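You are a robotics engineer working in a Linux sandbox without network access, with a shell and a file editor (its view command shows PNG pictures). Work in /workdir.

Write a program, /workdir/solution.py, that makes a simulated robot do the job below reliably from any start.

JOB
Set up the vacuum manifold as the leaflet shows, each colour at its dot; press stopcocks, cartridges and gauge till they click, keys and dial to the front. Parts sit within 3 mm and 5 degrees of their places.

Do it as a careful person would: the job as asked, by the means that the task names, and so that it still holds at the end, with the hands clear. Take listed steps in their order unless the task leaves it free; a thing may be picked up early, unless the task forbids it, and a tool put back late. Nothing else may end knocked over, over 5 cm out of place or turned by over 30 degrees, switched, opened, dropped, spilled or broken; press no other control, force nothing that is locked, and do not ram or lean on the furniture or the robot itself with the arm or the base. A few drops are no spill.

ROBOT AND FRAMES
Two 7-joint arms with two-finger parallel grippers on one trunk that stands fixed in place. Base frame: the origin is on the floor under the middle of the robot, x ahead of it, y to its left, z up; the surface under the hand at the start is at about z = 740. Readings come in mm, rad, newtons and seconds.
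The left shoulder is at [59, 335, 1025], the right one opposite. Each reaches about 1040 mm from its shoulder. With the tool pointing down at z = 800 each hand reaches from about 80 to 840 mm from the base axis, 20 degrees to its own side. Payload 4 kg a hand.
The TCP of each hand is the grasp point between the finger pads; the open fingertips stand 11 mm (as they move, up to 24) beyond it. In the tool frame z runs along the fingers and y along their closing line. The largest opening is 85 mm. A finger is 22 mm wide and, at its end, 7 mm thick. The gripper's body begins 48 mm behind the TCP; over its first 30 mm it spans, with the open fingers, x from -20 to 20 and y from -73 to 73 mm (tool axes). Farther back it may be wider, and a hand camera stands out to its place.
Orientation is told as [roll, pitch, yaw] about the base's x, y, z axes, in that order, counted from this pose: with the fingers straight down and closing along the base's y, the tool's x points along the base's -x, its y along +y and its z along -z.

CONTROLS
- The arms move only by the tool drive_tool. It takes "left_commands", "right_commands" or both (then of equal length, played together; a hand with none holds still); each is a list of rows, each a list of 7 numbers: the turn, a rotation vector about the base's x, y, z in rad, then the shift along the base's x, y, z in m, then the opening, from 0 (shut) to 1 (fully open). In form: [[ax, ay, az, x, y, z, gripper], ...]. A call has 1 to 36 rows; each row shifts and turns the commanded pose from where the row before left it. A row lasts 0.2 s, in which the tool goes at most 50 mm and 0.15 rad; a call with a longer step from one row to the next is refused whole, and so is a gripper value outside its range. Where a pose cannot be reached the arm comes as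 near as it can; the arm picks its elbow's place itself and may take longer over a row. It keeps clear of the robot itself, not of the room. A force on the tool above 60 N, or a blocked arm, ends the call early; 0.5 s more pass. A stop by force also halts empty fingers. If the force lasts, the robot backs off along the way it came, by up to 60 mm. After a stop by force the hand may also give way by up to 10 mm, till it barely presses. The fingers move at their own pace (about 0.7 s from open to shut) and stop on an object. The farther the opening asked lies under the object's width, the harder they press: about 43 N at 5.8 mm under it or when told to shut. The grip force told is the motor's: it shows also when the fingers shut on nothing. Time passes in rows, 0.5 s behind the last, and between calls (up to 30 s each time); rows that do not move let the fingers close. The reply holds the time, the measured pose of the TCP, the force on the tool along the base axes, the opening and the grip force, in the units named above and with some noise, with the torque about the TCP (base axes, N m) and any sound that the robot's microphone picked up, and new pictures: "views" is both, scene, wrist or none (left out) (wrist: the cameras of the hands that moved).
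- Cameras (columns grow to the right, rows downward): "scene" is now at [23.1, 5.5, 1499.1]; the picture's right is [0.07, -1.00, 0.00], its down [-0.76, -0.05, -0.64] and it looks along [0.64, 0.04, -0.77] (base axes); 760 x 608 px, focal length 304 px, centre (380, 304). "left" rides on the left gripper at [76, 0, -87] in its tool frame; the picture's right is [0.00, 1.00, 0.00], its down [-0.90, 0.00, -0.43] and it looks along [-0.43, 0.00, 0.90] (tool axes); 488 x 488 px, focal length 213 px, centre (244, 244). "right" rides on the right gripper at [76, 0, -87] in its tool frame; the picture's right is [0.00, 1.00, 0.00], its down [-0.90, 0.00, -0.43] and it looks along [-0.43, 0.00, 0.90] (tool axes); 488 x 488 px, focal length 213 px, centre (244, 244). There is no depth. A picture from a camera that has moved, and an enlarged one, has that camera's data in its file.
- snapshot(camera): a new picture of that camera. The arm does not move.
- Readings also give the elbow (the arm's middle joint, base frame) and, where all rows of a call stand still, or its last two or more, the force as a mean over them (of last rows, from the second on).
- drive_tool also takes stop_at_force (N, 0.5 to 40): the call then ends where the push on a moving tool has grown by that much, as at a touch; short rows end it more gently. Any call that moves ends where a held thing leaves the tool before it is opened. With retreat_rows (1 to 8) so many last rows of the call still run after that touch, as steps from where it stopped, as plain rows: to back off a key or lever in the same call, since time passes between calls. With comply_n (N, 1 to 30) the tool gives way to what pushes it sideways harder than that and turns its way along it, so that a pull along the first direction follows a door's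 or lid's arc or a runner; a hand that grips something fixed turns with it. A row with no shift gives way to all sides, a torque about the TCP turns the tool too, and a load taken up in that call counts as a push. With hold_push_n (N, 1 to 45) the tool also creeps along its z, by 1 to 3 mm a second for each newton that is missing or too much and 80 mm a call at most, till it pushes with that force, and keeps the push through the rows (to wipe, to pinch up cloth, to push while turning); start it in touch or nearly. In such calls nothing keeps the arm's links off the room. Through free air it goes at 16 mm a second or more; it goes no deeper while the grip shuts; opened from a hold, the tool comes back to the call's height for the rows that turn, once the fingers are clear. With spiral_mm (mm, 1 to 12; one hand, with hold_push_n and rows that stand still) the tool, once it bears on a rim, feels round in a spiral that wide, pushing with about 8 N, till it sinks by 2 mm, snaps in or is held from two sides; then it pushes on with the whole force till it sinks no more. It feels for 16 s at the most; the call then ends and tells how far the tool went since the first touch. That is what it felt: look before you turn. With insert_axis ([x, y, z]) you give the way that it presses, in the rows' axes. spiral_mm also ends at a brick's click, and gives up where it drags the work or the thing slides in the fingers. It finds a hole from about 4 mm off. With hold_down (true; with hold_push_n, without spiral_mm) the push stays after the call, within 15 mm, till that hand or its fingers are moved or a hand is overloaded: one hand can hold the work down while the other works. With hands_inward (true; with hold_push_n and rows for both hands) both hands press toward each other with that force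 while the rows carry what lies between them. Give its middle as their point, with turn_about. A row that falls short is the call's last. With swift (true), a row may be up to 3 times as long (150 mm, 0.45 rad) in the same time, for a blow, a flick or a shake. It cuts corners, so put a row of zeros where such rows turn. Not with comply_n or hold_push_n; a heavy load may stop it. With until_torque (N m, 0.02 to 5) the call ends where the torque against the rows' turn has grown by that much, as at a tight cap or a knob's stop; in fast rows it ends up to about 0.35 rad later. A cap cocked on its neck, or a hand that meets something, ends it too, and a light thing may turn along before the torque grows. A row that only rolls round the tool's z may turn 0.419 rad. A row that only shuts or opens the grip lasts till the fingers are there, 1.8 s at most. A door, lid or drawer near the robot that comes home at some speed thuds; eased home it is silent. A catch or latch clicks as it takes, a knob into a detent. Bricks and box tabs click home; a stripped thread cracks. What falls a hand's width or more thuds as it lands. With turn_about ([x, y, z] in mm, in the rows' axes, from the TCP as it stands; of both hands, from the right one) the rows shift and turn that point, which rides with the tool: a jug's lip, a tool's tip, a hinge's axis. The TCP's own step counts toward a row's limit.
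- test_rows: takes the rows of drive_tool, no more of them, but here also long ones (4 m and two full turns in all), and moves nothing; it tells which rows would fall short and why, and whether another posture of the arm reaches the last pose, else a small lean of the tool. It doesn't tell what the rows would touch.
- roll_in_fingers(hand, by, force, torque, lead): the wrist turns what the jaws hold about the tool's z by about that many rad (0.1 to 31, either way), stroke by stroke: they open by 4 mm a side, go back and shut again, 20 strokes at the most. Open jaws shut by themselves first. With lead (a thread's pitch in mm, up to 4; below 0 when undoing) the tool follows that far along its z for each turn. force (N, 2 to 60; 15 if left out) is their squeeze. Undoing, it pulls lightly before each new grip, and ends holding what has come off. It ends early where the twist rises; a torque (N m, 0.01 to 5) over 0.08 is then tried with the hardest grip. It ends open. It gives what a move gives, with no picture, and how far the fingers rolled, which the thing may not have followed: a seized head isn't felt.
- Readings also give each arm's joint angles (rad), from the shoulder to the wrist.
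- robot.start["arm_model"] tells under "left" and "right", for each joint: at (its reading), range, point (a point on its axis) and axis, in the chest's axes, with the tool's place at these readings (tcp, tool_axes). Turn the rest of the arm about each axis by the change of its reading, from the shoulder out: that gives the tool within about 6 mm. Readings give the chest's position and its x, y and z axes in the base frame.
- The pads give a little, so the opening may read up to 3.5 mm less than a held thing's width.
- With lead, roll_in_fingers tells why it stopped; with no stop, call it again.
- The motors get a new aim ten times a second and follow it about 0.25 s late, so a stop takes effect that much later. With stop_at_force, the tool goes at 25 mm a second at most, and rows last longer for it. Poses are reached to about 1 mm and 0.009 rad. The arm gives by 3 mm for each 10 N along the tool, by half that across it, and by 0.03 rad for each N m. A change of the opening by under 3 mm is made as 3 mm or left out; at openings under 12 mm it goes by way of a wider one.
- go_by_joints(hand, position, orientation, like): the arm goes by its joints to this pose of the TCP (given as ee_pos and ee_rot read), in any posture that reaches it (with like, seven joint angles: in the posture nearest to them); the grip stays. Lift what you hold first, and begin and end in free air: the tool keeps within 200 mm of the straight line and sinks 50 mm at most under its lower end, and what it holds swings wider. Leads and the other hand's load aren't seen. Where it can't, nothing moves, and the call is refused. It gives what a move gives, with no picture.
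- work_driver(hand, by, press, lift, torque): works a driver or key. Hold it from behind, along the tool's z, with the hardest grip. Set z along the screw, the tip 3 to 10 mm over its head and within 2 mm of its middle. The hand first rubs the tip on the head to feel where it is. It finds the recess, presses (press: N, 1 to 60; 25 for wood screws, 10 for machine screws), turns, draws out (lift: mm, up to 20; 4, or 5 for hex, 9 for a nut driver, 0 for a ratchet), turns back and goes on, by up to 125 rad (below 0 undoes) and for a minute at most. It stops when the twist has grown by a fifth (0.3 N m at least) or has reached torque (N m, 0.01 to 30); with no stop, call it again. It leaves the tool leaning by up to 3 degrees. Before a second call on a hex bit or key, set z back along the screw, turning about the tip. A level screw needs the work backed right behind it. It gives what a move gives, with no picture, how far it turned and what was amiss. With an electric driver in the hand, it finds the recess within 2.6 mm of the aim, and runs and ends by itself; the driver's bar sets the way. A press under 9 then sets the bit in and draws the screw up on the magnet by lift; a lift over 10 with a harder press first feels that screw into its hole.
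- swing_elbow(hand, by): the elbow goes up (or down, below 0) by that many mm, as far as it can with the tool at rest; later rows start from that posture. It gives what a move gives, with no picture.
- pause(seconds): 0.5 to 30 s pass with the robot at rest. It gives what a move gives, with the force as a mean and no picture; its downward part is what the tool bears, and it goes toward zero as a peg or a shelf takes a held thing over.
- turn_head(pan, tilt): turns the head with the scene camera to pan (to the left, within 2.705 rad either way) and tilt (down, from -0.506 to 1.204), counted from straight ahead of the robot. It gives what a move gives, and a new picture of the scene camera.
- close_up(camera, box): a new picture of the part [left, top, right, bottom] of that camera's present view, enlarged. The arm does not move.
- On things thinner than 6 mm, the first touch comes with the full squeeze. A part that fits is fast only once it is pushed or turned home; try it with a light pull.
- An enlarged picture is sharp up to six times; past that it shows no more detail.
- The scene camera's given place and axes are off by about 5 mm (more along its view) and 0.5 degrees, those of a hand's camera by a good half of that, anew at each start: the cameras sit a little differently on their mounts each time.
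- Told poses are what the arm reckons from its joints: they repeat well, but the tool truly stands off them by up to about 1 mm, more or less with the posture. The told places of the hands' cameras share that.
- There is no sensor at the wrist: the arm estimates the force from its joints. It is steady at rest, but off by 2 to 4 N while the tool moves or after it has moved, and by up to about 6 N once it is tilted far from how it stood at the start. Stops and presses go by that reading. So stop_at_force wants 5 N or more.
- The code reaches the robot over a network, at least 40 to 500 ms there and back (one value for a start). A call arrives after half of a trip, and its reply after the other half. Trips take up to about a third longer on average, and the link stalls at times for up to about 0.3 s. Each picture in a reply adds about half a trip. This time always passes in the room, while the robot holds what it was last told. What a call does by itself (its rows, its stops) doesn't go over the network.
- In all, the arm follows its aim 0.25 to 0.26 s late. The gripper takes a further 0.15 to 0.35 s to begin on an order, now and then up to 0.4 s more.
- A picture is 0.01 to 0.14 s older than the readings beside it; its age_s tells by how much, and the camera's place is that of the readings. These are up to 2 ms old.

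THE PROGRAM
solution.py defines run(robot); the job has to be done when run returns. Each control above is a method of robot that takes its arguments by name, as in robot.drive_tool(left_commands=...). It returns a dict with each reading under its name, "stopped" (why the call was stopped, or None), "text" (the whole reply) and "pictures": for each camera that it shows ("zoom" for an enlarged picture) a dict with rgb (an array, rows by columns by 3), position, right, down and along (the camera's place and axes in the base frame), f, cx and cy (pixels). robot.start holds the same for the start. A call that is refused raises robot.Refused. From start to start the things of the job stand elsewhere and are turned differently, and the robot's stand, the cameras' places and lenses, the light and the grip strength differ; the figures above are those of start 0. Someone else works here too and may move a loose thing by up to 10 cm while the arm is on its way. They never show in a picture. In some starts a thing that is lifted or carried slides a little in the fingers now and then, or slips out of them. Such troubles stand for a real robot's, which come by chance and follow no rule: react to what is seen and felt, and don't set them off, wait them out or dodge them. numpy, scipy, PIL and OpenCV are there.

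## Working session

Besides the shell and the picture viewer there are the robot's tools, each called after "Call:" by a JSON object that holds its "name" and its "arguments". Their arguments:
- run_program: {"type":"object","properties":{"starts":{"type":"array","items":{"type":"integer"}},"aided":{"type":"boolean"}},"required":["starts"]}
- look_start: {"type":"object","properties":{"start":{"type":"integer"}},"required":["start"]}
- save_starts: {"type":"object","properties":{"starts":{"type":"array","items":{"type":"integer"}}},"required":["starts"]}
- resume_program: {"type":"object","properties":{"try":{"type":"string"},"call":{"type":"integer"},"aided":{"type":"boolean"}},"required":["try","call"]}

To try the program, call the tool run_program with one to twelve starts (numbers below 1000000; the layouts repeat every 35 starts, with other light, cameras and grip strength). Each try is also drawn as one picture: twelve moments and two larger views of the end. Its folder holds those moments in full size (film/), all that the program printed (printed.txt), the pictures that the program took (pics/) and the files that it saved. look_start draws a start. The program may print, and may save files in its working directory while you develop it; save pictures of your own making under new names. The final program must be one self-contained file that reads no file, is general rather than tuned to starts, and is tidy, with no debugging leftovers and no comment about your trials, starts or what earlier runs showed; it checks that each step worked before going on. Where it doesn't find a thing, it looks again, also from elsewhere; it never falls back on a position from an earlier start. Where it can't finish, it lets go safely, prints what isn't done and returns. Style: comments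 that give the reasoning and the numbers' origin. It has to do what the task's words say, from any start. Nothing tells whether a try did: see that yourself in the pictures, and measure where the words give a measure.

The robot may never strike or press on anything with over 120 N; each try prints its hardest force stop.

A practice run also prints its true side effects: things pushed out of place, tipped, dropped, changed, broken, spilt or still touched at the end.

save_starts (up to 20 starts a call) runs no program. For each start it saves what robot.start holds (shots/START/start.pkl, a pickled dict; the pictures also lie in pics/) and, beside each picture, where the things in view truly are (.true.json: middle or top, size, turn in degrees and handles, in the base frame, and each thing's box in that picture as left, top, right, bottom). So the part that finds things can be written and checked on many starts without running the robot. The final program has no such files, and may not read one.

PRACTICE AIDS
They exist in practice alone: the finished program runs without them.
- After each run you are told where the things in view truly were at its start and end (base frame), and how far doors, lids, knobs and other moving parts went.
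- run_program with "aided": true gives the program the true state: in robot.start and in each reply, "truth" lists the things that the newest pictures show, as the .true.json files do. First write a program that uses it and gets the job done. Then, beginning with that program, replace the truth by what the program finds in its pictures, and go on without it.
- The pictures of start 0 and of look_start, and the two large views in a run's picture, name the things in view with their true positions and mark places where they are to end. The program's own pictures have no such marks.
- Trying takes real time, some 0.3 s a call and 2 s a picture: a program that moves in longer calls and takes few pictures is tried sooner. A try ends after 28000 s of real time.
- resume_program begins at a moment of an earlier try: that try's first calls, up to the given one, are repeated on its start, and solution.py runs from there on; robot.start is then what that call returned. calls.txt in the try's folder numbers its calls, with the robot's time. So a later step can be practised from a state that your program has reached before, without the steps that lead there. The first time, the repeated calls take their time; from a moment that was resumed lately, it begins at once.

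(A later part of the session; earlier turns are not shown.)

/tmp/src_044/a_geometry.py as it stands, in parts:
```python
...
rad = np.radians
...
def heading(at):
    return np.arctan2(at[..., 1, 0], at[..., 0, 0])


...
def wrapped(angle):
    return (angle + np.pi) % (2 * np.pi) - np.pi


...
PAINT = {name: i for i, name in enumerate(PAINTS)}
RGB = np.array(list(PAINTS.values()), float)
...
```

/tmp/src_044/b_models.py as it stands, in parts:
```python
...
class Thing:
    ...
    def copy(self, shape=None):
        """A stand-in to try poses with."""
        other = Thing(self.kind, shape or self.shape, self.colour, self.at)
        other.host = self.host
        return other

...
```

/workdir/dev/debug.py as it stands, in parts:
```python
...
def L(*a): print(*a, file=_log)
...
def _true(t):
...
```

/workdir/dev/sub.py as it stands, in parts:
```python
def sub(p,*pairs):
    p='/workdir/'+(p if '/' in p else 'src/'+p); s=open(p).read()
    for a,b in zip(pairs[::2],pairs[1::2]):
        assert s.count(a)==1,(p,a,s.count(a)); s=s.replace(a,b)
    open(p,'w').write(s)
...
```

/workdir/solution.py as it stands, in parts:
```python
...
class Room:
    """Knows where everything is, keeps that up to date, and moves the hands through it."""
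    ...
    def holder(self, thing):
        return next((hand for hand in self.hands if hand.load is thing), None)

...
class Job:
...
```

```bash
cd /workdir && cat src/f_room.py
```

```text
# ---------------------------------------------------------------------- room

# A thing counts as found from this colour score and this share of its edges on. Right matches
# come to about twice as much; wrong ones fail at least one of the two.
SURE_SCORE, SURE_EDGES = 0.2, 0.45


def around(*things, margin=15):
    """Points that frame these things with some room to spare."""
    return np.vstack([thing.middle + (thing.size / 2 + margin) * np.vstack([np.eye(3), -np.eye(3)])
                      for thing in things])


class Room:
    """Knows where everything is, keeps that up to date, and moves the hands through it."""

    def __init__(self, link):
        self.link = link
        self.hands = [Hand(link, side) for side in ('left', 'right')]
        self.camera, self.table = Camera(shift=6, turn=0.5), WORK_AREA
        self.troubles = []      # with the part now being put in
        self.base, self.plate = Thing('base', base_shape()), Thing('plate', plate_shape())
        self.chamber, self.gauge = Thing('chamber', chamber_shape()), Thing('gauge', gauge_shape())
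        self.leaflet = Thing('leaflet', leaflet_shape())
        self.racks = [Thing('rack', rack_shape(length)) for length in SLOTS]
        self.vials, self.stopcocks, self.cartridges = (
            [Thing(kind, shape(colour), colour) for colour in COLOURS] for kind, shape in (
                ('vial', vial_shape), ('stopcock', stopcock_shape), ('cartridge', cartridge_shape)))
        # In the order in which they are looked for: what is found can't be taken for the rest.
        self.things = [self.base, self.plate, self.leaflet, *self.racks, self.gauge,
                       *self.stopcocks, *self.cartridges, self.chamber, *self.vials]

    # ---- the model

    def solids(self, without=()):
        return union(t.placed for t in self.things if t.known and t not in without)

    def stack(self, thing):
        """The thing with all that stands in it."""
        return [thing] + [t for t in self.things if t.found and t.host and t.host.rests_on(thing)]

    def move(self, thing, to):
        change = to @ inv(thing.at)
        for member in self.stack(thing):
            member.at = change @ member.at

    def whole(self, thing):
        """A stand-in that has the shape of the thing's whole stack."""
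        shape = union(t.shape.moved(inv(thing.at) @ t.at) for t in self.stack(thing))
        return thing.copy(shape)

    def holder(self, thing):
        return next((hand for hand in self.hands if hand.load is thing), None)

    def heights(self, hand=None, without=()):
        """What stands on the table; for a hand that includes the other one at rest."""
        solids = self.solids([hand and hand.load, *without])
        if hand:
            other = self.hands[hand is self.hands[0]]
            solids += other.shape.moved(other.rest)
        return Heights(solids, self.leaflet, self.table)

    def whim(self, count):
        """Random costs, so that what keeps going wrong is tried in another way each time."""
        repeats = len(self.troubles) - len(set(self.troubles))
        return np.random.default_rng(repeats).random(count) * min(2 * repeats, 8)

    # ---- moving

    def clear_height(self, hand, heights, tools, *openings):
        """How far the hand with its load has to rise from these poses to pass over everything."""
        points = np.vstack(hand_skin(round(hand.width), *openings))
        if hand.load:
            points = np.vstack([points, carry(hand.hold, hand.load.shape.skin(6))])
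        return heights.lift(carry(tools, points), 15) + 15

    def travel(self, hand, goal, opening=None):
        """Goes straight up, across at a clear height and straight down. A load is kept as low as
        that allows, so that it doesn't fall far if it slips."""
        other = self.hands[hand is self.hands[0]]
        if goal is not hand.rest and not other.resting:
            self.travel(other, other.rest)
        if hand.flipped:
            hand.unwind()
        way = between(hand.shoulder, hand.at, goal)
        opening = hand.opening if opening is None else opening
        lift = self.clear_height(hand, self.heights(hand), way, opening or round(hand.width))
        need = way[:, 2, 3] + lift
        if need.max() > 1150:
            hand.fail('has no way to go')
        if hand.load:
            need = np.maximum(maximum_filter1d(need, 3), min(way[[0, -1], 2, 3]))
            way[:, 2, 3] = np.minimum(np.maximum.accumulate(need), np.maximum.accumulate(need[::-1])[::-1])
        else:
            way[:, 2, 3] = np.maximum(way[:, 2, 3], np.max(need[lift > 0], initial=0))
        # The arm rounds corners off, so it waits a row at each.
        step = 30 if hand.load else 45
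        rows = hand.rows([hand.at, way[0], way[0]], step)
        hand.opening = opening
        stopped = hand.cross(rows + hand.rows([*way, way[-1], goal], step), self.table[0, 1])
        if stopped or norm(origin(hand.at) - origin(goal)) > 10:
            hand.fail(f'did not get there ({stopped})')

    def park(self):
        for hand in self.hands:
            if not hand.resting:
                self.travel(hand, hand.rest)

    # ---- looking

    def view(self, hand, points=None):
        picture = hand.picture(points)
        return View(picture, hand.camera, hand.shape.moved(hand.at)).balance(self.solids())

    def overview(self):
        """The table as the head sees it, enlarged four times, put together from six tiles."""
        self.park()
        tiles = [[self.link('close_up', camera='scene', box=[u, v, u + 190, v + 152])['pictures']['zoom']
                  for u in (95, 285, 475)] for v in (170, 322)]
        picture = dict(tiles[0][0], rgb=np.vstack([np.hstack([t['rgb'] for t in row]) for row in tiles]))
        blind = union(hand.shape.moved(hand.at) for hand in self.hands)
        view = View(picture, self.camera, blind).balance(self.solids())
        self.table = table_area(view)
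        return view

    def viewpoint(self, hand, thing, attitudes):
        """(cost, tool pose) for a good look at a thing: near, in the clear part of the picture,
        and from about 40 degrees off the vertical, since a vial's band shows only from the side."""
        middle, reach = thing.middle, 140 + 0.4 * thing.size
        spots = np.vstack([grid(middle + height * Z, 150, 50) for height in (60, 100, 140, 180)])
        tools = (pose(spots)[:, None] @ attitudes).reshape(-1, 4, 4)
        eyes = tools @ hand.eye
        sight = middle - origin(eyes)
        right, down, along = (dot(sight, eyes[:, :3, i]) for i in range(3))
        slant = np.arccos(-unit(sight)[:, 2])
        along = np.maximum(along, 1)
        cost = (strain(hand.shoulder, tools) + ((norm(sight) - reach) / 50) ** 2
                + ((slant - rad(38)) / rad(8 if thing.kind == 'vial' else 14)) ** 2
                + (right / along / 0.4) ** 2 + ((down / along + 0.2) / 0.25) ** 2 + self.whim(len(tools)))
        if thing.kind == 'stopcock':        # the key's direction shows best from the front or back
            cost += 10 * (unit(sight) @ thing.at[:3, 0]) ** 2
        heights, skin = self.heights(hand), thing.placed.skin(thing.size / 8)
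        others = self.solids([hand.load, *self.stack(thing)])
        load = hand.load.shape.moved(hand.hold) if hand.load else union([])
        best = np.inf, None
        for i in np.argsort(cost)[:80]:
            if cost[i] >= best[0]:
                break
            if (self.clear_height(hand, heights, tools[i], hand.FULL_WIDTH) <= 0
                    and not heights.crowding(tools[i], (hand.FULL_WIDTH,)) > 1):
                rays = skin - origin(eyes[i])
                screens = others + load.moved(tools[i])
                hidden = screens.cast(origin(eyes[i]), unit(rays))[0] < norm(rays) - 3
                best = min(best, (cost[i] + 8 * hidden.mean(), tools[i]), key=lambda b: b[0])
        return best

    def look_at(self, thing, hand=None, twists=(-60, 0, 60)):
        """Takes a hand to where it sees the thing well; gives that hand."""
        options = []
        for hand in [hand] if hand else self.hands:
            outward = spin(np.arctan2(*(thing.middle - hand.shoulder)[1::-1]))
            attitudes = np.array([outward @ spin(rad(lean), Y) @ spin(rad(180 + twist)) @ DOWN
                                  for lean in (15, 0, -15, -30, -45) for twist in twists])
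            options.append((*self.viewpoint(hand, thing, attitudes), hand))
        _, tool, hand = min(options, key=lambda o: o[0] + 2 * o[2].resting + o[2].handicap)
        if tool is None:
            raise Trouble(f'there is no view of the {thing.name}')
        self.travel(hand, tool)
        return hand

    def trial(self, view, thing, motions, reach):
        """(share of edges found, pose) of a fit that starts up to `reach` mm off."""
        # A rack's shadow looks much like the rack, so what stands in it is measured with it.
        copy, own = (self.whole(thing), self.stack(thing)) if thing in self.racks else (thing.copy(), [thing])
        span = int(np.clip(reach * view.scale(thing.middle), 4, 30))
        shares = fit([view], {copy: motions}, self.solids(own), (span, span, max(span // 2, 4), 4, 3))
        return shares[copy], copy.at

    def at_height(self, view, thing, reach, slides=(6 * X, 6 * Y), turns=(rad(5) * Z,)):
        """A trial of something whose height is known. Seen from the side, the last millimetre of
        that height would pass for a slide or a swing, so there it is left open during the fit."""
        slant = np.arccos(-unit(thing.middle - origin(view.at))[2])
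        play = min(0.3 * np.tan(slant) ** 2, 2) * Z
        share, at = self.trial(view, thing, freedom(thing.at, [*slides, play], turns), reach)
        return share, raised(at, thing.at[2, 3] - at[2, 3])

    def in_seat(self, view, thing, fast):
        """A trial of a part that has been put in. Unless it is `fast`, a push fit may stand up to
        6 mm proud; it may also lean, which takes a tall one's top out of one fit's reach."""
        leans = [(0, 0, 0)] + [rad(6) * way for way in spin(circle(6))[:, :3, 0] if thing.kind in PUSH_FITS]
        home, trials = thing.at, []
        for proud, lean in itertools.product((0,) if fast else (0, PUSH_FITS[thing.kind] + 1), leans):
            thing.at = home @ pose(proud * Z, lean)
            loose = freedom(thing.at, [0.5 * X, 0.5 * Y, 3 * Z], rad([2 * X, 2 * Y, 5 * Z]))
            trials.append(self.trial(view, thing, loose, reach=4))
        thing.at, best = home, max(share for share, _ in trials)
        return next(trial for trial in trials if trial[0] > best - 0.08)    # ties go to the plainer start

    def measure(self, view, thing, reach, least=SURE_EDGES):
        """Moves the thing to where it fits the view; tells whether it does."""
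        share, at = self.at_height(view, thing, reach)
        if share > least:
            self.move(thing, at)
        return share > least

    def spot(self, view, thing, stances, places, step, least=(SURE_SCORE, SURE_EDGES)):
        """Searches by colours, then fits the edges; tells whether the thing was found."""
        before, labels = thing.at, view.unexplained(self.solids(self.stack(thing)))
        score, at = search(view, labels, self.whole(thing), stances, places, step)
        if score < least[0]:
            return False
        self.move(thing, at)
        found, thing.found = thing.found, True
        if self.measure(view, thing, 2 + thing.size / 30, least[1]):
            return True
        self.move(thing, before)
        thing.found = found
        return False

    def track(self, view, thing, radius):
        """Looks for a thing within this distance of where it was: by its edges alone, which
        also works where it shows only in part, and unless that fits well, by its colours too."""
        share, at = self.at_height(view, thing, min(radius, 3 + thing.size / 60))
        least = 0.33 if thing in self.racks else SURE_EDGES     # a rack's shadow takes one side's edges
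        if share < 0.8 and self.spot(view, thing, [attitude(thing.at)], grid(origin(thing.at), radius, 2),
                                     2, least=(0.1, max(share, least))):
            return True
        if share > least:
            self.move(thing, at)
        return share > least

    def find_key(self, view, stopcock, at, within):
        """This pose of a stopcock, turned by up to `within` to where its key shows. The body fits
        whichever way the small key points, so each turn is rated by the area, in square mm, in
        which the key would explain the picture better than what is behind it."""
        eye, middle, key = origin(view.at), carry(at, 17 * Z), stopcock.shape[-2:]
        q = view.pixel(middle) + grid(0 * Z, 21, 0.4)[:, :2] * view.scale(middle)
        q = np.rint(q[view.inside(q)]).astype(int)
        if not len(q):
            return at
        rays, turns = view.rays(q), np.arange(-within, within + 0.01, rad(2))
        others = self.solids([stopcock]) + view.blind + stopcock.shape[:-2].moved(at)
        depth, behind, _ = view.within(others, q.min(0), q.max(0)).cast(eye, rays)
        covers = np.array([key.moved(at @ spin(turn)).cast(eye, rays)[0] < depth for turn in turns])
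        shown = covers.any(0)
        areas = 0.4 ** 2 * covers[:, shown] @ view.favour(q[shown], PAINT[stopcock.colour], behind[shown])
        if areas.max() < 1.5:       # it is hidden, so it gets the least turn that would hide it
            return at @ spin(turns[(areas - 20 * abs(turns)).argmax()])
        # The peak is flat, so its middle is taken.
        peak = turns[areas.argmax()]
        aside = wrapped(turns - peak)
        weights = np.maximum(areas - 0.8 * areas.max(), 0) * (abs(aside) < rad(15))
        return at @ spin(peak + np.average(aside, weights=weights))

    def review(self, view):
        """Marks as lost whatever this view shows to be gone from its place. A sheen can wash
        out a thing's colours, so its edges have to be gone as well."""
        for thing in self.things:
            if thing.found and not thing.host and not self.holder(thing) and view.shows(thing):
                labels = view.unexplained(self.solids(self.stack(thing)))
                score, _ = matches(view, labels, self.whole(thing), [attitude(thing.at)],
                                   grid(origin(thing.at), 6, 1.5))[0]
                thing.found = score > -0.2 or self.at_height(view, thing, reach=4)[0] > 0.6

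    def find(self, view, thing, least=(SURE_SCORE, SURE_EDGES)):
        """Looks all over the table for a thing that stands on it."""
        step = 3 if thing.small else 6
        places = grid(np.append(self.table.mean(0), TABLE_Z), 800, step)
        stances = spin(np.zeros(1) if thing.kind in ROUND else circle(60))
        if thing is self.leaflet:       # it only has to be kept clear of, so its colours will do
            places, stances, least = places + 200 * X, spin(rad(np.arange(-120, -59, 3))), (least[0], -1)
        places = places[(in_area(places, self.table) | (thing is self.leaflet))
                        & view.inside(view.pixel(places))]
        if thing is not self.leaflet and self.leaflet.found:
            places = places[self.heights().lift(places[:, None], 2) < 1]
        return len(places) > 0 and self.spot(view, thing, stances, places, step, least)

    def resting_places(self, centre, radius, step, without=()):
        """Spots on the table and on what stands on it, short of the leaflet."""
        heights, places = self.heights(without=without), grid(centre, radius, step)
        places[:, 2] = heights.ground(places)
        return places[(heights.lift(places[:, None], 2) < 1) & (places[:, 2] < TABLE_Z + 110)
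                      & in_area(places, self.table)]

    def find_fallen(self, view, thing):
        """Looks for a part that may lie or stand any way round, and on anything."""
        places = self.resting_places(thing.middle, 700, 5)
        places = places[view.inside(view.pixel(places))]
        if not len(places):
            return
        thing.host = None
        stances = np.vstack([thing.stances(tilt_, 5) for tilt_ in rad([0, 90, 180] if thing.small else [0])])
        score, at = search(view, view.unexplained(self.solids()), thing, stances, places, 5)
        if score < SURE_SCORE:
            return
        # It is measured from close by; right fits have 0.7 of their edges, wrong ones up to 0.6.
        mark = Thing('mark', rod(thing.size / 2, both(7), 'any'), at=pose(carry(at, thing.height / 2 * Z)))
        best = SURE_EDGES
        for twists in ((-60, 0, 60), (-100, 100)):
            if best < 0.7:
                close = self.view(self.look_at(mark, twists=twists), around(mark, margin=30))
                for share, at in self.guesses(close, thing, origin(mark.at)):
                    if share > best:
                        best, thing.at, thing.found = share, at, True

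    def guesses(self, view, thing, spot):
        """Yields (share of edges found, pose) for a part near this spot, one for each tilt."""
        others, places = self.solids([thing]), self.resting_places(spot, 30, 3, [thing])
        labels, heights = view.unexplained(others), self.heights(without=[thing])
        part = Thing(thing.kind, thing.shape, thing.colour)
        for tilt_ in rad([0, 60, 90, 120, 180] if thing.small else [0]):
            score, part.at = search(view, labels, part, part.stances(tilt_, 3), places, 3)
            if score < SURE_SCORE:
                continue
            for spans in ((24, 18, 14), (14, 10, 6), (6, 4, 3)):
                if part.kind == 'stopcock' and spans[0] < 10:
                    part.at = self.find_key(view, thing, part.at, np.pi)
                loose = freedom(part.at, 4 * np.eye(3), rad(10) * np.eye(3), about=part.middle)
                share = fit([view], {part: loose}, others, spans)[part]
            upright = tilt(part.at) < rad(8)
            if upright:
                part.at = pose(carry(part.at, 10 * Z) - 10 * Z) @ spin(heading(part.at))
            # One view tells the distance to 3 mm or so. The part is moved along the line of sight
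            # till it touches what is under it; what is beside it doesn't count.
            skin, sight = part.placed.skin(2), part.middle - origin(view.at)
            under = heights.ground(skin + 4.5 * np.array([X, -X, Y, -Y])[:, None]).min(0)
            gap = min((skin[:, 2] - under).min() + part.depths(upright), key=abs)
            yield share, pose(-gap * (abs(gap) < 8) * sight / sight[2]) @ part.at

    def find_rack(self, view, rack, parts):
        """Finds a rack as it is stocked, and which part is in which slot. It takes three of
        them to make sure of a rack."""
        def slot(x, part):
            return pose((x, 0, RACK_TOP - ENTRY[part.kind]))

        holes = SLOTS[round(rack.size)]
        if not rack.found:
            # The long rack is told from the short one, and end from end, by its gauge.
            bare = rack.copy(rack.shape + union(t.shape.moved(slot(holes[-1], t))
                                                for t in parts if t is self.gauge))
            if not self.find(view, bare, least=(SURE_SCORE, 0)):
                return
            rack.at = bare.at
        labels = view.unexplained(self.solids([rack, *parts]))
        for part in parts:
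            part.host = rack
        best = [[matches(view, labels, part, [attitude(rack.at)],
                         grid(origin(rack.at @ slot(x, part)), 15, 1.5), 1)[0] for x in holes]
                for part in parts]
        scores = np.array([[score for score, _ in row] for row in best])
        pairs = [(i, k) for i, k in zip(*linear_sum_assignment(-scores)) if scores[i, k] > SURE_SCORE]
        if len(pairs) < 3:
            return
        offsets = [origin(best[i][k][1]) - origin(rack.at @ slot(holes[k], parts[i])) for i, k in pairs]
        rack.found = True
        self.move(rack, pose(np.median(offsets, 0)) @ rack.at)
        for i, k in pairs:
            parts[i].home = Seat(rack, slot(holes[k], parts[i]), turns=24)
            parts[i].at, parts[i].found = parts[i].home.at, True
        self.measure(view, rack, reach=5)

    def take_stock(self, view):
        """Looks in this view for all that is not known."""
        stock = dict(zip(self.racks, ([self.gauge, *self.stopcocks], self.cartridges)))
        for thing in self.things:
            if any(part.home is None for part in stock.get(thing, ())):
                self.find_rack(view, thing, stock[thing])
            elif not thing.found:
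                if thing.kind not in PUSH_FITS and not (thing.seen and thing.small):
                    self.find(view, thing)
                if thing.seen and not thing.found and thing.kind in ENTRY:
                    self.find_fallen(view, thing)

    def missing(self, wanted=None):
        return [thing for thing in wanted or self.things if not thing.found]

    def survey(self, wanted=None):
        """Looks for all that is not known: with the head, then from the hands till the wanted
        things are found. Gives the head's view."""
        overview = self.overview()
        self.review(overview)
        self.take_stock(overview)
        last = [thing.middle[:2] for thing in self.missing(wanted) if thing.seen]
        sweep = self.table[0] + [(250, 1000), (520, 1000), (520, 690), (250, 690), (250, 380), (520, 380)]
        for x, y in (*last, *sweep):
            if self.missing(wanted):
                # Aiming 40 mm over the table keeps the fingers above anything that is not yet known.
                area = Thing('area', rod(130, (0, 1), 'any'), at=pose((x, y, TABLE_Z + 40)))
                with carrying_on():
                    self.take_stock(self.view(self.look_at(area)))
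        if self.missing(wanted):
            raise Trouble('not found: ' + ', '.join(thing.name for thing in self.missing(wanted)))
        return overview

    def calibrate(self):
        """Works out how the three cameras sit. Seen with a hand turned three ways, the base
        seems to wander by that camera's offset; the fit stops that. Tells whether it worked."""
        views = [self.survey([self.base, self.leaflet])]
        for hand, twist in itertools.product(self.hands, (-75, 0, 75)):
            self.look_at(self.base, hand, [twist])
            views.append(self.view(hand, self.base.placed.corners().reshape(-1, 3)))
        self.park()
        base, rest, leads = self.base.copy(), self.solids([self.base]), []
        for view in views:
            _, base.at = search(view, view.unexplained(rest), base, [attitude(self.base.at)],
                                grid(origin(self.base.at), 30, 2), 2)
            adrift = freedom(base.at, 4 * np.eye(3), rad(0.7) * np.eye(3))
            if fit([view], {base: adrift}, rest, (14, 10, 6, 4))[base] > SURE_EDGES:
                leads.append(edges(view, base, rest, 3))
        base.at, cameras = self.base.at, [self.camera] + [hand.camera for hand in self.hands]
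        # What the head saw before it was calibrated is up to 20 mm off.
        for thing in self.things:
            thing.found, thing.at, thing.host, thing.home = False, np.eye(4), None, None
        # The base's edges lie close side by side, so each view keeps to those that it has matched
        # by itself. The arm is up to 1 mm off in each, so they need agree to 2.5 pixels only.
        level = freedom(base.at, [6 * X, 6 * Y], [rad(5) * Z])
        return len(leads) >= len(views) - 1 and fit(
            views, {base: level}, rest, (60, 15), cameras, leads)[base] > SURE_EDGES
```

```bash
cd /workdir && sed -n 120,160p src/c_vision.py; cat dev/debug.py; cat dev/sum.sh
```

```text
                if ((corners - origin(self.at)) @ self.at[:3, 2]).min() > 5:
                    hull = cv2.convexHull(self.pixel(corners).astype(np.int32))
                    cv2.fillConvexPoly(cover, hull, 1)
            cover = cv2.dilate(cover, np.ones((5, 5), np.uint8)) > 0
            if paint != PAINT['hand']:
                cover &= (EVIDENCE[paint] > 0)[labels]
            labels[cover] = PAINT['any']
        return labels

    def favour(self, pixels, paint, behind):
        """How much these pixels speak for (+1) or against (-1) this paint, as against the paints
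        `behind` it. A sheen spoils a dark paint's label, so its contrast counts for a third."""
        label, rgb = (picture[pixels[:, 1], pixels[:, 0]] for picture in (self.labels, self.rgb))
        # The fingers may show 1.5 mm off their model.
        fingers = Shape(self.blind.at, self.blind.half + 1.5, self.blind.round, self.blind.paint)
        near = np.isfinite(fingers.cast(origin(self.at), self.rays(pixels))[0])
        against = np.maximum(EVIDENCE[behind, label], np.where(near, EVIDENCE[PAINT['hand'], label], -1))
        contrast = np.zeros(len(pixels))
        for other in set(behind[~near]) - {PAINT['any']}:
            ground = np.median(rgb[(behind == other) & ~near], 0)
            step = RGB[paint] - ground      # a sheen leaves a good quarter of this
            contrast[behind == other] = (rgb[behind == other] - ground - step / 4) @ step / (step @ step + 1600)
        return (EVIDENCE[paint, label] - against + 2 * np.where(near, np.minimum(contrast, 0), contrast)) / 3


WORK_AREA = np.array([(300, -450), (960, 680)])     # what the hands can serve well


def in_area(points, area, inset=0):
    return ((points[..., :2] > area[0] + inset) & (points[..., :2] < area[1] - inset)).all(-1)


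def table_area(view):
    """The near right and far left corners of the table top, as far as the hands reach. It is the
    largest patch of its colour, and stands square to the robot."""
    points = np.stack(np.meshgrid(np.arange(100, 1300, 5), np.arange(-800, 1000, 5), [TABLE_Z]), -1)[:, :, 0]
    labels = cv2.remap(view.labels, view.pixel(points).astype(np.float32), None, cv2.INTER_NEAREST,
                       borderValue=PAINT['any'])
    mask = cv2.morphologyEx(np.uint8(labels == PAINT['table']), cv2.MORPH_OPEN, np.ones((5, 5)))
    _, patches = cv2.connectedComponents(mask, connectivity=4)
    top = points[patches == np.bincount(patches[patches > 0], minlength=1).argmax(), :2]


# ---- development hooks
import pickle, time, os, traceback
np.set_printoptions(precision=2, suppress=True, linewidth=220)
_log = open('log.txt', 'w', buffering=1)
_n = [0]
def L(*a): print(*a, file=_log)
_print = print
def print(*a, **k):
    _print(*a, **k)
    if 'file' not in k: _print('>>>', *a, file=_log)
_call = Link.__call__
_truth = []
def _true(t):
    if not _truth: return ''
    things = _truth[0].get('things', _truth[0]) if isinstance(_truth[0], dict) else _truth[0]
    for u in things:
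        w = u['name'].split()
        if w[-1] == t.kind and (t.colour is None or w[0] == t.colour):
            e = t.middle - u['centre']
            return f"| err {e.round(1)} yaw {0 if t.kind in ROUND else np.degrees(wrapped(heading(t.at) - rad(u['yaw']))):.0f} tilt {np.degrees(tilt(t.at)):.0f}/{u['tilt']}"
    return ''
def _logged(self, control, **k):
    _n[0] += 1
    r = _call(self, control, **k)
    side = k.get('hand') or ('left' if 'left_commands' in k else 'right' if 'right_commands' in k else None)
    if side:
        rows = np.array(k.get(side + '_commands', [[0] * 7]))
        extra = [l for l in r['text'].split('\n') if l and not l.startswith(('left', 'right', 'chest', 'head', 'clock'))]
        L(_n[0], f"t{r['clock']:.0f}", side[0], control[:5], len(rows), (rows[:, 3:6].sum(0) * 1000).round(1), 'at', (np.array(r[side + '_ee_pos']) + (_room[0].hands[side == 'right'].bias if _room else 0)).round(1).tolist(), 'F', r[side + '_contact_force'], 'w', r[side + '_grip_width'], r[side + '_grip_force'], *( ['q', r[side + '_joint angles']] if len(rows) > 12 else []), *(['ELBOW', r['right_elbow'][1]] if r['right_elbow'][1] < -380 else []), *extra)
    else: L(_n[0], control, k)
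    if 'truth' in r and r.get('pictures'): _truth[:] = [r['truth']]
    return r
Link.__call__ = _logged
_fit = fit
os.makedirs('ov', exist_ok=True)
_k = [0]
def fit(views, loose, others, spans, cameras=(), leads=()):
    before = {t: t.at for t in loose}
    q = _fit(views, loose, others, spans, cameras, leads)
    for t in loose:
        L('   fit', t.name, f'q{q[t]:.2f}', 'd', (origin(t.at) - origin(before[t])).round(1), np.degrees(rotvec(t.at @ inv(before[t]))).round(1), 'at', origin(t.at).round(1), np.degrees(heading(t.at)).round(1), _true(t))
    for c in cameras: L('   mount', origin(c.mount), np.degrees(rotvec(c.mount)))
    if len(views) == 1:
        v = views[0]
        if not hasattr(v, 'canvas'): v.canvas = np.clip(v.rgb[..., ::-1], 0, 255).astype(np.uint8).copy(); v.number = _n[0]
        for t in loose:
            P = carry(t.at, edges(v, t, others, 3).points)
            for p in v.pixel(P): cv2.circle(v.canvas, tuple(np.round(p).astype(int).tolist()), 1, (255, 0, 255) if q[t] > SURE_EDGES else (0, 0, 255), -1)
        cv2.imwrite(f'ov/{v.number:03d}.jpg', v.canvas)
    return q
_vinit, _balance, _rinit = View.__init__, View.balance, Room.__init__
_room = []
def _ri(self, link): _rinit(self, link); _room.append(self)
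def _vi(self, picture, camera, blind): _vinit(self, picture, camera, blind); self.picture = picture
def _bal(self, scene):
    _balance(self, scene)
    self.canvas = np.clip(self.rgb[..., ::-1], 0, 255).astype(np.uint8).copy(); self.number = _n[0]
    cv2.imwrite(f'ov/{self.number:03d}.jpg', self.canvas)
    room = _room[0]
    pickle.dump(dict(picture=dict(self.picture, rgb=cv2.imencode('.jpg', self.picture['rgb'], [cv2.IMWRITE_JPEG_QUALITY, 97, cv2.IMWRITE_JPEG_SAMPLING_FACTOR, cv2.IMWRITE_JPEG_SAMPLING_FACTOR_444])[1]), mount=self.camera.mount, gain=self.camera.gain, blind=self.blind.fields(),
                     things=[(t.at if t.found else None, room.things.index(t.host) if t.host else None) for t in room.things], tools=[h.at for h in room.hands], table=room.table), open(f'ov/{self.number:03d}.pkl', 'wb'))
    return self
View.__init__, View.balance, Room.__init__ = _vi, _bal, _ri
_search = search
def search(view, labels, thing, stances, places, step):
    s, at = _search(view, labels, thing, stances, places, step)
    L('   search', thing.name, len(places), f'{s:.2f}', origin(at).round(1))
    return s, at
def _wrap(cls, name):
    f = getattr(cls, name)
    def g(self, *a, **k):
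        L(f'== {name}', *[x.name if isinstance(x, Thing) else x.side for x in a if isinstance(x, (Thing, Hand))], f'cpu{time.process_time():.0f}')
        r = f(self, *a, **k)
        if name == 'check': L('   check', round(r[0], 2))
        if name == 'plan' and np.isfinite(r[0].cost): L('   plan', r[0].hand.side, f'cost {r[0].cost:.1f} width {r[0].grip.widths} spot {r[0].grip.spot} lean {np.degrees(tilt(r[0].grasp @ DOWN)):.0f}', 'direct' if r[1] is a[1] else f'relay {origin(r[1].at).round()} tilt {np.degrees(tilt(r[1].at)):.0f}')
        return r
    setattr(cls, name, g)
for _c, _names in ((Job, 'install pick plan shove approach feel enter push_home check'), (Hand, 'press wiggle'), (Room, 'survey calibrate find_fallen')):
    for _name in _names.split(): _wrap(_c, _name)
_on_rim = Job.on_rim
def _rim(self, hand, seat, aside=0):
    t = _on_rim(self, hand, seat, aside); L('   rim', origin(t).round(1)); return t
Job.on_rim = _rim
_run = run
def run(robot):
    try: _run(robot)
    except Exception: print(traceback.format_exc())
#!/bin/bash
# the story of a try in short
for d in /workdir/runs/$1*; do echo "--- $d"; grep -v "fit key" $d/log.txt | grep -n -E "^== (install|shove|push_home)|   plan .*(relay|width \(.*, -)|>>>|   check (inf|[1-9])" | cut -c1-${2:-130} | sed 's/ cpu[0-9]*//' | awk '/== install/{h=$0;next}{if(h!=""){print h;h=""};print}' | uniq -f1 -c | cut -c6-; done
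```

```bash
cd /workdir && python3 - <<'E'
exec(open('/workdir/dev/sub.py').read())
sub('c_vision.py', """        for other in set(behind[~near]) - {PAINT['any']}:
            ground = np.median(rgb[(behind == other) & ~near], 0)
            step = RGB[paint] - ground      # a sheen leaves a good quarter of this
            contrast[behind == other] = (rgb[behind == other] - ground - step / 4) @ step / (step @ step + 1600)
""", """        for other in set(behind[~near]) - {PAINT['any']}:
            over = behind == other
            ground = np.median(rgb[over & ~near], 0)
            step = RGB[paint] - ground      # a sheen leaves a good quarter of this
            contrast[over] = (rgb[over] - ground - step / 4) @ step / (step @ step + 1600)
""")
E
awk 'length>110 {print FILENAME": "FNR}' src/*.py; cat /tmp/st.py; python3 /tmp/st.py '04[1-4]' | tail -60
```

```text
import re,glob,sys,numpy as np
rows=[]
for f in sorted(glob.glob('/workdir/runs/%s_start*/log.txt'%sys.argv[1])):
    T=open(f).read()
    for blk in T.split('== install ')[1:]:
        name=' '.join(blk.split()[:2])
        if 'stopcock' not in name or '== check' not in blk: continue
        pre,post=blk.rsplit('== enter',1) if '== enter' in blk else (blk,blk)
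        ent,chk=post.split('== check',1)
        pl=re.findall(r'fit plate q\S+ .* at \[[^\]]*\] (\S+)',chk); st=re.findall(r'fit %s q(\S+) .* at \[[^\]]*\] (\S+)'%name,chk)
        if not pl or not st: continue
        best=max(st,key=lambda s:float(s[0])); e=(float(best[1])-float(pl[0])+180)%360-180
        zs=re.findall(r'at \[\S+ \S+ (\S+)\].*stopped',ent); rim=re.findall(r'rim \[\s*\S+\s+\S+\s+(\S+?)\s*\]',ent)
        rows.append((f.split('/')[3],name[:4],'wiggle' in ent,round(e,1),round(float(rim[0])-float(zs[0]),1) if zs and rim else None, 'snap' in ent.split('== press')[0]))
for w in (False,True):
    e=np.array([r[3] for r in rows if r[2]==w]); print(w,len(e),e.mean().round(2),e.std().round(2),np.sort(e))
print([r for r in rows if abs(r[3])>2])
False 62 0.11 1.12 [-2.3 -2.2 -1.8 -1.7 -1.7 -1.5 -1.4 -1.3 -1.1 -1.1 -1.1 -0.9 -0.9 -0.8
 -0.8 -0.7 -0.7 -0.6 -0.6 -0.5 -0.4 -0.4 -0.2 -0.2 -0.1 -0.1 -0.1 -0.1
  0.   0.1  0.1  0.1  0.1  0.2  0.3  0.4  0.4  0.6  0.6  0.7  0.7  0.8
  0.9  0.9  0.9  0.9  1.   1.1  1.2  1.2  1.2  1.2  1.3  1.3  1.4  1.4
  1.4  1.4  1.5  2.2  2.4  2.5]
True 78 0.15 1.92 [-8.1 -3.4 -3.3 -2.  -1.8 -1.6 -1.2 -1.2 -1.2 -1.1 -1.  -0.9 -0.8 -0.7
 -0.7 -0.7 -0.6 -0.5 -0.5 -0.5 -0.5 -0.4 -0.4 -0.4 -0.4 -0.4 -0.3 -0.2
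 -0.2 -0.2 -0.2 -0.1  0.   0.   0.   0.   0.   0.   0.1  0.1  0.2  0.2
  0.2  0.3  0.3  0.4  0.4  0.4  0.4  0.5  0.5  0.5  0.5  0.6  0.6  0.6
  0.7  0.7  0.8  0.9  0.9  0.9  1.   1.   1.   1.1  1.1  1.3  1.4  1.4
  1.4  1.5  1.5  2.3  2.4  2.7  3.6 11.1]
[('041_start4', 'yell', True, 2.3, 1.7, False), ('041_start6', 'red ', True, 11.1, 1.9, True), ('042_start11', 'red ', False, 2.4, 6.1, False), ('042_start5', 'blue', True, -3.3, 1.7, True), ('043_start14', 'blac', False, 2.2, 6.3, False), ('043_start18', 'gree', True, -3.4, 2.5, True), ('043_start18', 'blac', True, 2.4, 1.9, True), ('044_start36', 'blac', True, 2.7, 1.9, True), ('044_start37', 'blac', True, 3.6, 1.9, True), ('044_start4', 'red ', False, -2.3, 5.9, False), ('044_start4', 'blue', False, -2.2, 6.1, False), ('044_start45', 'blac', True, -8.1, 1.9, True), ('044_start49', 'blac', False, 2.5, 6.2, False)]
```

```bash
cd /workdir && sed -n 1360,1460p runs/044_start49/log.txt | grep -v "fit key" | cut -c1-190
```

```text
   fit green cartridge q0.28 d [-0.4 -1.3  1.7] [ 0.4 -0.2  0. ] at [520.5 232.9 864.7] 152.0 | err [1.9 1.6 1.5] yaw 0 tilt 6/0
   fit green cartridge q0.34 d [-0.2 -0.8 -0.2] [ 1.5 -0.3  0.7] at [520.8 233.4 862.8] 152.6 | err [-1.1  1.3 -0.3] yaw 0 tilt 5/0
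   fit green cartridge q0.39 d [ 0.1 -0.6  0.4] [-1.7  3.  -1. ] at [521.  233.6 863.4] 151.1 | err [-0.6  0.5  0.3] yaw 0 tilt 3/0
   fit green cartridge q0.24 d [0.1 0.5 0.2] [-1.3  0.2 -0.4] at [521.1 234.7 863.2] 151.6 | err [-0.4 -1.4  0.1] yaw 0 tilt 5/0
   fit green cartridge q0.36 d [-0.   0.   2.6] [-3.2  0.3  1.2] at [521.  234.2 865.6] 153.1 | err [ 2.9 -0.8  2.5] yaw 0 tilt 4/0
   fit green cartridge q0.40 d [-0.6 -0.7  3.5] [-1.1  0.7 -5.2] at [520.3 233.5 866.5] 146.5 | err [ 4.  -0.1  3.3] yaw 0 tilt 7/0
   check 0.19
== install yellow cartridge cpu123
== pick yellow cartridge cpu123
== plan yellow cartridge cpu123
   plan left cost 2.4 width (15, 27) spot (0, 0, 15) lean 30 direct
639 t1128 l drive 23 [  78.3 -318.8 -114.1] at [597.8, -84.6, 879.4] F [0.9, -0.6, -0.7] w 26.8 0.1 q [0.492, 0.929, 0.129, 1.066, -0.686, 1.121, -1.511]
640 snapshot {'camera': 'left'}
   fit yellow cartridge q0.90 d [-0.5  0.9 -0.1] [0.  0.  0.6] at [597.6 -83.4 748.4] -84.7 | err [ 0.6  1.6 -0.5] yaw 0 tilt 0/0
== plan yellow cartridge cpu123
   plan left cost 2.4 width (15, 27) spot (0, 0, 15) lean 30 direct
641 t1130 l drive 5 [  1.8  13.2 -30.2] at [599.7, -71.7, 848.8] F [-0.2, -0.9, -1.3] w 26.8 0.1
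642 close_up {'camera': 'left', 'box': [165, 141, 327, 303]}
   fit yellow cartridge q0.63 d [-0.5 -0.3 -0.1] [0. 0. 0.] at [597.1 -83.7 748.4] -84.7 | err [ 0.1  1.3 -0.6] yaw 0 tilt 0/0
   search yellow cartridge 29 0.40 [597.6 -83.4 748.5]
   fit yellow cartridge q0.63 d [-0.5 -0.3 -0.1] [0. 0. 0.] at [597.1 -83.7 748.4] -84.7 | err [ 0.1  1.3 -0.6] yaw 0 tilt 0/0
643 t1132 l drive 1 [-0.6 -0.   0.4] at [598.9, -72.0, 850.1] F [0.5, -1.4, -1.7] w 26.8 0.1
644 t1135 l drive 12 [  0.    0.  -59.9] at [598.8, -71.4, 789.1] F [-0.5, -1.6, -0.5] w 26.8 0.1
645 t1136 l drive 1 [0. 0. 0.] at [598.8, -71.4, 789.5] F [-0.8, -1.6, -0.1] w 16.1 47.7
646 close_up {'camera': 'left', 'box': [167, 230, 329, 392]}
   fit yellow cartridge q0.59 d [-0.8 -1.2  0.2] [0. 0. 0.] at [595.9 -84.9 748.7] -84.5 | err [-1.1  0.1 -0.2] yaw 0 tilt 0/0
647 t1138 l drive 3 [ 0.  0. 12.] at [598.9, -71.2, 801.5] F [-0.6, -2.1, -2.1] w 16.1 48.2
== plan yellow cartridge cpu124
   plan left cost 1.9 width (15, 27) spot (0, 0, 15) lean 30 direct
== approach left cpu124
648 t1143 l drive 22 [-33.2 226.2  85.7] at [566.1, 155.6, 887.5] F [-1.1, -0.6, 1.6] w 16.1 48.1 q [0.431, 0.915, 0.047, 0.991, 0.106, 1.557, 0.112]
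649 t1145 l drive 8 [-6.1 54.  70.3] at [560.0, 209.3, 957.3] F [-0.4, -0.2, 1.9] w 16.1 47.9
650 close_up {'camera': 'left', 'box': [124, 170, 342, 388]}
   fit plate q0.96 d [ 0.2 -1.   0.5] [ 0.   0.  -0.3] at [501.5 237.7 819.5] 166.7 | err [ 0.5 -0.3  0.6] yaw -0 tilt 0/0
== feel left cpu124
   rim [559.6 207.8 911. ]
651 t1146 l drive 1 [-0.4 -1.5  0. ] at [559.4, 206.9, 957.5] F [-0.1, 0.5, 1.7] w 16.1 47.9
652 t1147 l drive 1 [ 0.2  0.9 -0.2] at [559.2, 207.7, 957.4] F [-0.1, 0.3, 2.3] w 16.1 47.9
653 t1151 l drive 20 [  0.    0.  -58.4] at [559.4, 208.5, 911.1] F [0.6, 0.0, 2.8] w 16.1 48.3 q [0.407, 0.923, -0.009, 0.969, 0.298, 1.689, 0.578] stopped in row 17 (left hand): the force 
   rim [560.9 213.2 911.1]
654 t1152 l drive 2 [0. 0. 4.] at [559.5, 208.3, 915.0] F [0.3, 0.1, 1.1] w 16.1 47.5
655 close_up {'camera': 'left', 'box': [143, 206, 324, 387]}
   fit plate q0.86 d [ 0.8 -0.4  1.1] [ 0.   0.  -0.1] at [502.2 237.4 820.1] 166.6 | err [ 1.2 -0.6  1.1] yaw -0 tilt 0/0
   fit yellow cartridge q0.50 d [0.  0.  0.5] [-0.2 -0.1  0. ] at [552.9 220.4 874.3] 136.5 | err [-0.2  1.5  0.4] yaw 0 tilt 0/0
   fit yellow cartridge q0.50 d [ 0.  -0.   0.5] [-0.2 -0.1  0. ] at [552.9 220.4 874.3] 136.5 | err [-0.1  1.5  0.4] yaw 0 tilt 0/0
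   fit yellow cartridge q0.52 d [ 0.2 -0.3  0. ] [-1.8 -1.1  0. ] at [553.1 220.  873.9] 136.5 | err [-0.5  2.1 -0.1] yaw 0 tilt 2/0
== enter left cpu124
   rim [561.7 212.7 911.1]
656 t1154 l drive 1 [ 2.1  4.4 -0.9] at [561.8, 213.1, 914.4] F [0.5, -1.1, 1.3] w 16.1 47.9
657 t1156 l drive 13 [  0.    0.  -22.3] at [561.8, 213.3, 911.0] F [-0.2, -0.2, 2.6] w 16.1 48.0 q [0.401, 0.929, -0.005, 0.962, 0.302, 1.693, 0.579] stopped in row 6 (left hand): the force
== wiggle cpu124
658 t1160 l drive 18 [  0.   0. -12.] at [563.2, 212.2, 911.0] F [-1.3, -1.0, 22.5] w 16.1 47.6 q [0.405, 0.934, -0.003, 0.951, 0.304, 1.698, 0.576]
659 t1161 l drive 2 [ 0.  0. 12.] at [562.1, 213.2, 911.2] F [0.3, -0.9, 2.3] w 16.1 47.7
660 t1178 l drive 1 [0. 0. 0.] at [556.9, 210.2, 910.3] F [9.2, 2.5, 9.7] w 16.1 47.5 the left tool went since the first touch: [-5.1, -2.9, -0.9]
661 t1179 l drive 1 [0.  0.  5.3] at [556.2, 209.6, 911.6] F [10.1, -0.1, 3.3] w 16.1 47.4
662 t1180 l drive 11 [  0.    0.  -19.5] at [557.2, 210.0, 910.5] F [1.0, 1.7, 2.7] w 16.1 47.9 stopped in row 5 (left hand): the force on the tool changed by as much as was asked; the comma
== wiggle cpu124
663 t1185 l drive 18 [-0.  0.  4.] at [556.8, 209.4, 915.1] F [0.4, 0.5, 1.2] w 16.1 48.0 q [0.407, 0.915, -0.005, 0.974, 0.293, 1.695, 0.545]
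664 t1186 l drive 1 [0.  0.  0.6] at [556.8, 209.3, 915.1] F [0.4, 0.5, 1.2] w 16.1 48.0
665 t1187 l drive 3 [0. 0. 9.] at [556.4, 209.6, 924.5] F [0.9, 0.0, 0.2] w 16.1 47.7
>>> the yellow cartridge does not go in
== plan yellow cartridge cpu124
   plan left cost 1.9 width (15, 27) spot (0, 0, 15) lean 30 direct
== approach left cpu124
666 t1189 l drive 6 [ 3.9 -2.3 32.9] at [560.6, 206.4, 958.2] F [0.4, 0.7, 1.3] w 16.1 48.1
667 close_up {'camera': 'left', 'box': [125, 170, 343, 388]}
   fit plate q0.87 d [-2.7  0.6  0.5] [ 0.   0.  -0.1] at [499.5 238.  819.5] 166.6 | err [ 0.5 -0.   0.5] yaw -0 tilt 0/0
== feel left cpu125
   rim [557.6 208.  911.1]
668 t1190 l drive 1 [-3.   1.5  0. ] at [557.4, 208.1, 957.1] F [0.4, 0.3, 1.8] w 16.1 48.2
669 t1191 l drive 1 [ 0.2 -0.2  1.1] at [557.6, 208.2, 958.6] F [-0.1, -0.8, 1.1] w 16.1 47.5
670 t1194 l drive 20 [  0.    0.  -59.5] at [557.8, 208.3, 911.1] F [-1.6, -0.1, 3.8] w 16.1 48.1 q [0.403, 0.918, -0.016, 0.977, 0.298, 1.684, 0.576] stopped in row 17 (left hand): the forc
   rim [558.9 213.3 911.1]
671 t1196 l drive 2 [0. 0. 4.] at [557.6, 208.3, 915.2] F [-1.6, -0.5, 2.0] w 16.1 47.9
672 close_up {'camera': 'left', 'box': [144, 207, 324, 387]}
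   fit plate q0.86 d [ 0.7 -0.7  1. ] [ 0.   0.  -0.1] at [500.2 237.3 820. ] 166.4 | err [ 1.2 -0.7  1. ] yaw -1 tilt 0/0
   fit yellow cartridge q0.50 d [-0.3  0.1 -0. ] [-0.1 -0.   0. ] at [550.7 220.3 874. ] 136.4 | err [-0.3  1.6 -0. ] yaw 0 tilt 1/1
   fit yellow cartridge q0.50 d [-0.4  0.3 -0.1] [-0.1 -0.1  0. ] at [550.6 220.4 873.9] 136.4 | err [-0.4  1.7 -0.1] yaw 0 tilt 1/1
   fit yellow cartridge q0.49 d [-0.4  0.2 -0.3] [-0.8 -0.5  0. ] at [550.6 220.3 873.7] 136.4 | err [-0.6  2.  -0.3] yaw 0 tilt 1/1
== enter left cpu125
   rim [559.5 212.4 911.1]
673 t1197 l drive 1 [ 1.9  4.1 -1.1] at [559.4, 211.9, 913.7] F [-1.4, -0.2, 2.2] w 16.1 48.2
674 t1199 l drive 12 [  0.    0.  -21.6] at [559.8, 211.7, 911.4] F [-1.6, 0.3, 2.8] w 16.1 47.8 stopped in row 6 (left hand): the force on the tool changed by as much as was asked; the comm
== wiggle cpu125
675 t1203 l drive 18 [  0.   0. -12.] at [561.2, 211.6, 911.1] F [-3.3, -0.3, 22.2] w 16.1 47.7 q [0.405, 0.927, -0.01, 0.965, 0.309, 1.689, 0.574]
676 t1204 l drive 2 [ 0.   0.  11.7] at [560.3, 212.5, 911.2] F [-0.5, -0.9, 4.1] w 16.1 48.1
677 t1221 l drive 1 [0. 0. 0.] at [563.1, 216.4, 909.3] F [-11.6, -3.4, 10.1] w 16.1 47.7 the left tool went since the first touch: [2.9, 4.1, -1.8]
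678 t1222 l drive 1 [0. 0. 5.] at [563.3, 217.8, 909.9] F [-10.5, -0.2, 2.4] w 16.1 48.0
679 t1224 l drive 10 [  0.    0.  -17.8] at [563.0, 217.3, 909.9] F [-2.1, -1.8, 2.7] w 16.1 47.8 stopped in row 6 (left hand): the force on the tool changed by as much as was asked; the com
== wiggle cpu125
680 t1228 l drive 18 [-0.  0.  4.] at [564.3, 218.8, 913.7] F [-0.6, 0.8, 1.5] w 16.1 48.2 q [0.386, 0.951, -0.01, 0.913, 0.302, 1.742, 0.593]
681 t1229 l drive 1 [ 0.   0.  -0.2] at [564.3, 218.8, 913.5] F [-0.6, 0.8, 1.5] w 16.1 46.7
682 t1230 l drive 3 [0. 0. 9.] at [564.1, 218.7, 922.5] F [-0.1, 0.6, 0.3] w 16.1 48.1
>>> the yellow cartridge does not go in
== plan yellow cartridge cpu125
   plan left cost 7.1 width (15, 27) spot (0, 0, 15) lean 30 relay [ 602. -126.  748.] tilt 0
== approach left cpu125
683 t1235 l drive 22 [  34.5 -226.2 -107.8] at [598.3, -8.2, 814.7] F [-0.3, -0.8, 0.1] w 16.1 48.1 q [0.48, 1.018, 0.099, 0.984, -0.354, 1.211, -0.911]
684 t1238 l drive 10 [  11.5 -104.7   -3.1] at [610.3, -112.3, 811.9] F [-0.1, -0.7, -1.3] w 16.1 47.4
685 close_up {'camera': 'left', 'box': [112, 122, 378, 388]}
   fit rack q0.77 d [-0.7  1.6  0.1] [ 0.   0.  -0.2] at [597.4 -82.6 740.1] -85.6 
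```

```bash
cd /workdir && python3 - <<'E'
s=open('dev/debug.py').read()
if '_find_key' not in s:
    s=s.replace("_on_rim = Job.on_rim","""_find_key = Room.find_key
def _fk(self, view, stopcock, at, within):
    r = _find_key(self, view, stopcock, at, within)
    c = stopcock.copy(); c.at = r
    L('   key', stopcock.name, 'held' if self.holder(stopcock) else 'in ' + str(stopcock.host and stopcock.host.kind), f'turn {np.degrees(wrapped(heading(r) - heading(at))):.1f} to {np.degrees(heading(r)):.1f}', _true(c))
    return r
Room.find_key = _fk
_on_rim = Job.on_rim""")
    s=s.replace("rad(u['yaw']))):.0f}","rad(u['yaw']))):.1f}")
    open('dev/debug.py','w').write(s)
E
grep -n "def copy" -A8 src/b_models.py src/a_geometry.py; dev/build.sh dev/debug.py && python3 -c "import ast;ast.parse(open('solution.py').read())" && cp -r src /tmp/src_045
```

```text
src/b_models.py:118:    def copy(self, shape=None):
src/b_models.py-119-        """A stand-in to try poses with."""
src/b_models.py-120-        other = Thing(self.kind, shape or self.shape, self.colour, self.at)
src/b_models.py-121-        other.host = self.host
src/b_models.py-122-        return other
src/b_models.py-123-
src/b_models.py-124-    @property
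src/b_models.py-125-    def known(self):
src/b_models.py-126-        return self.found and (self.host is None or self.host.known)
2284 solution.py
```

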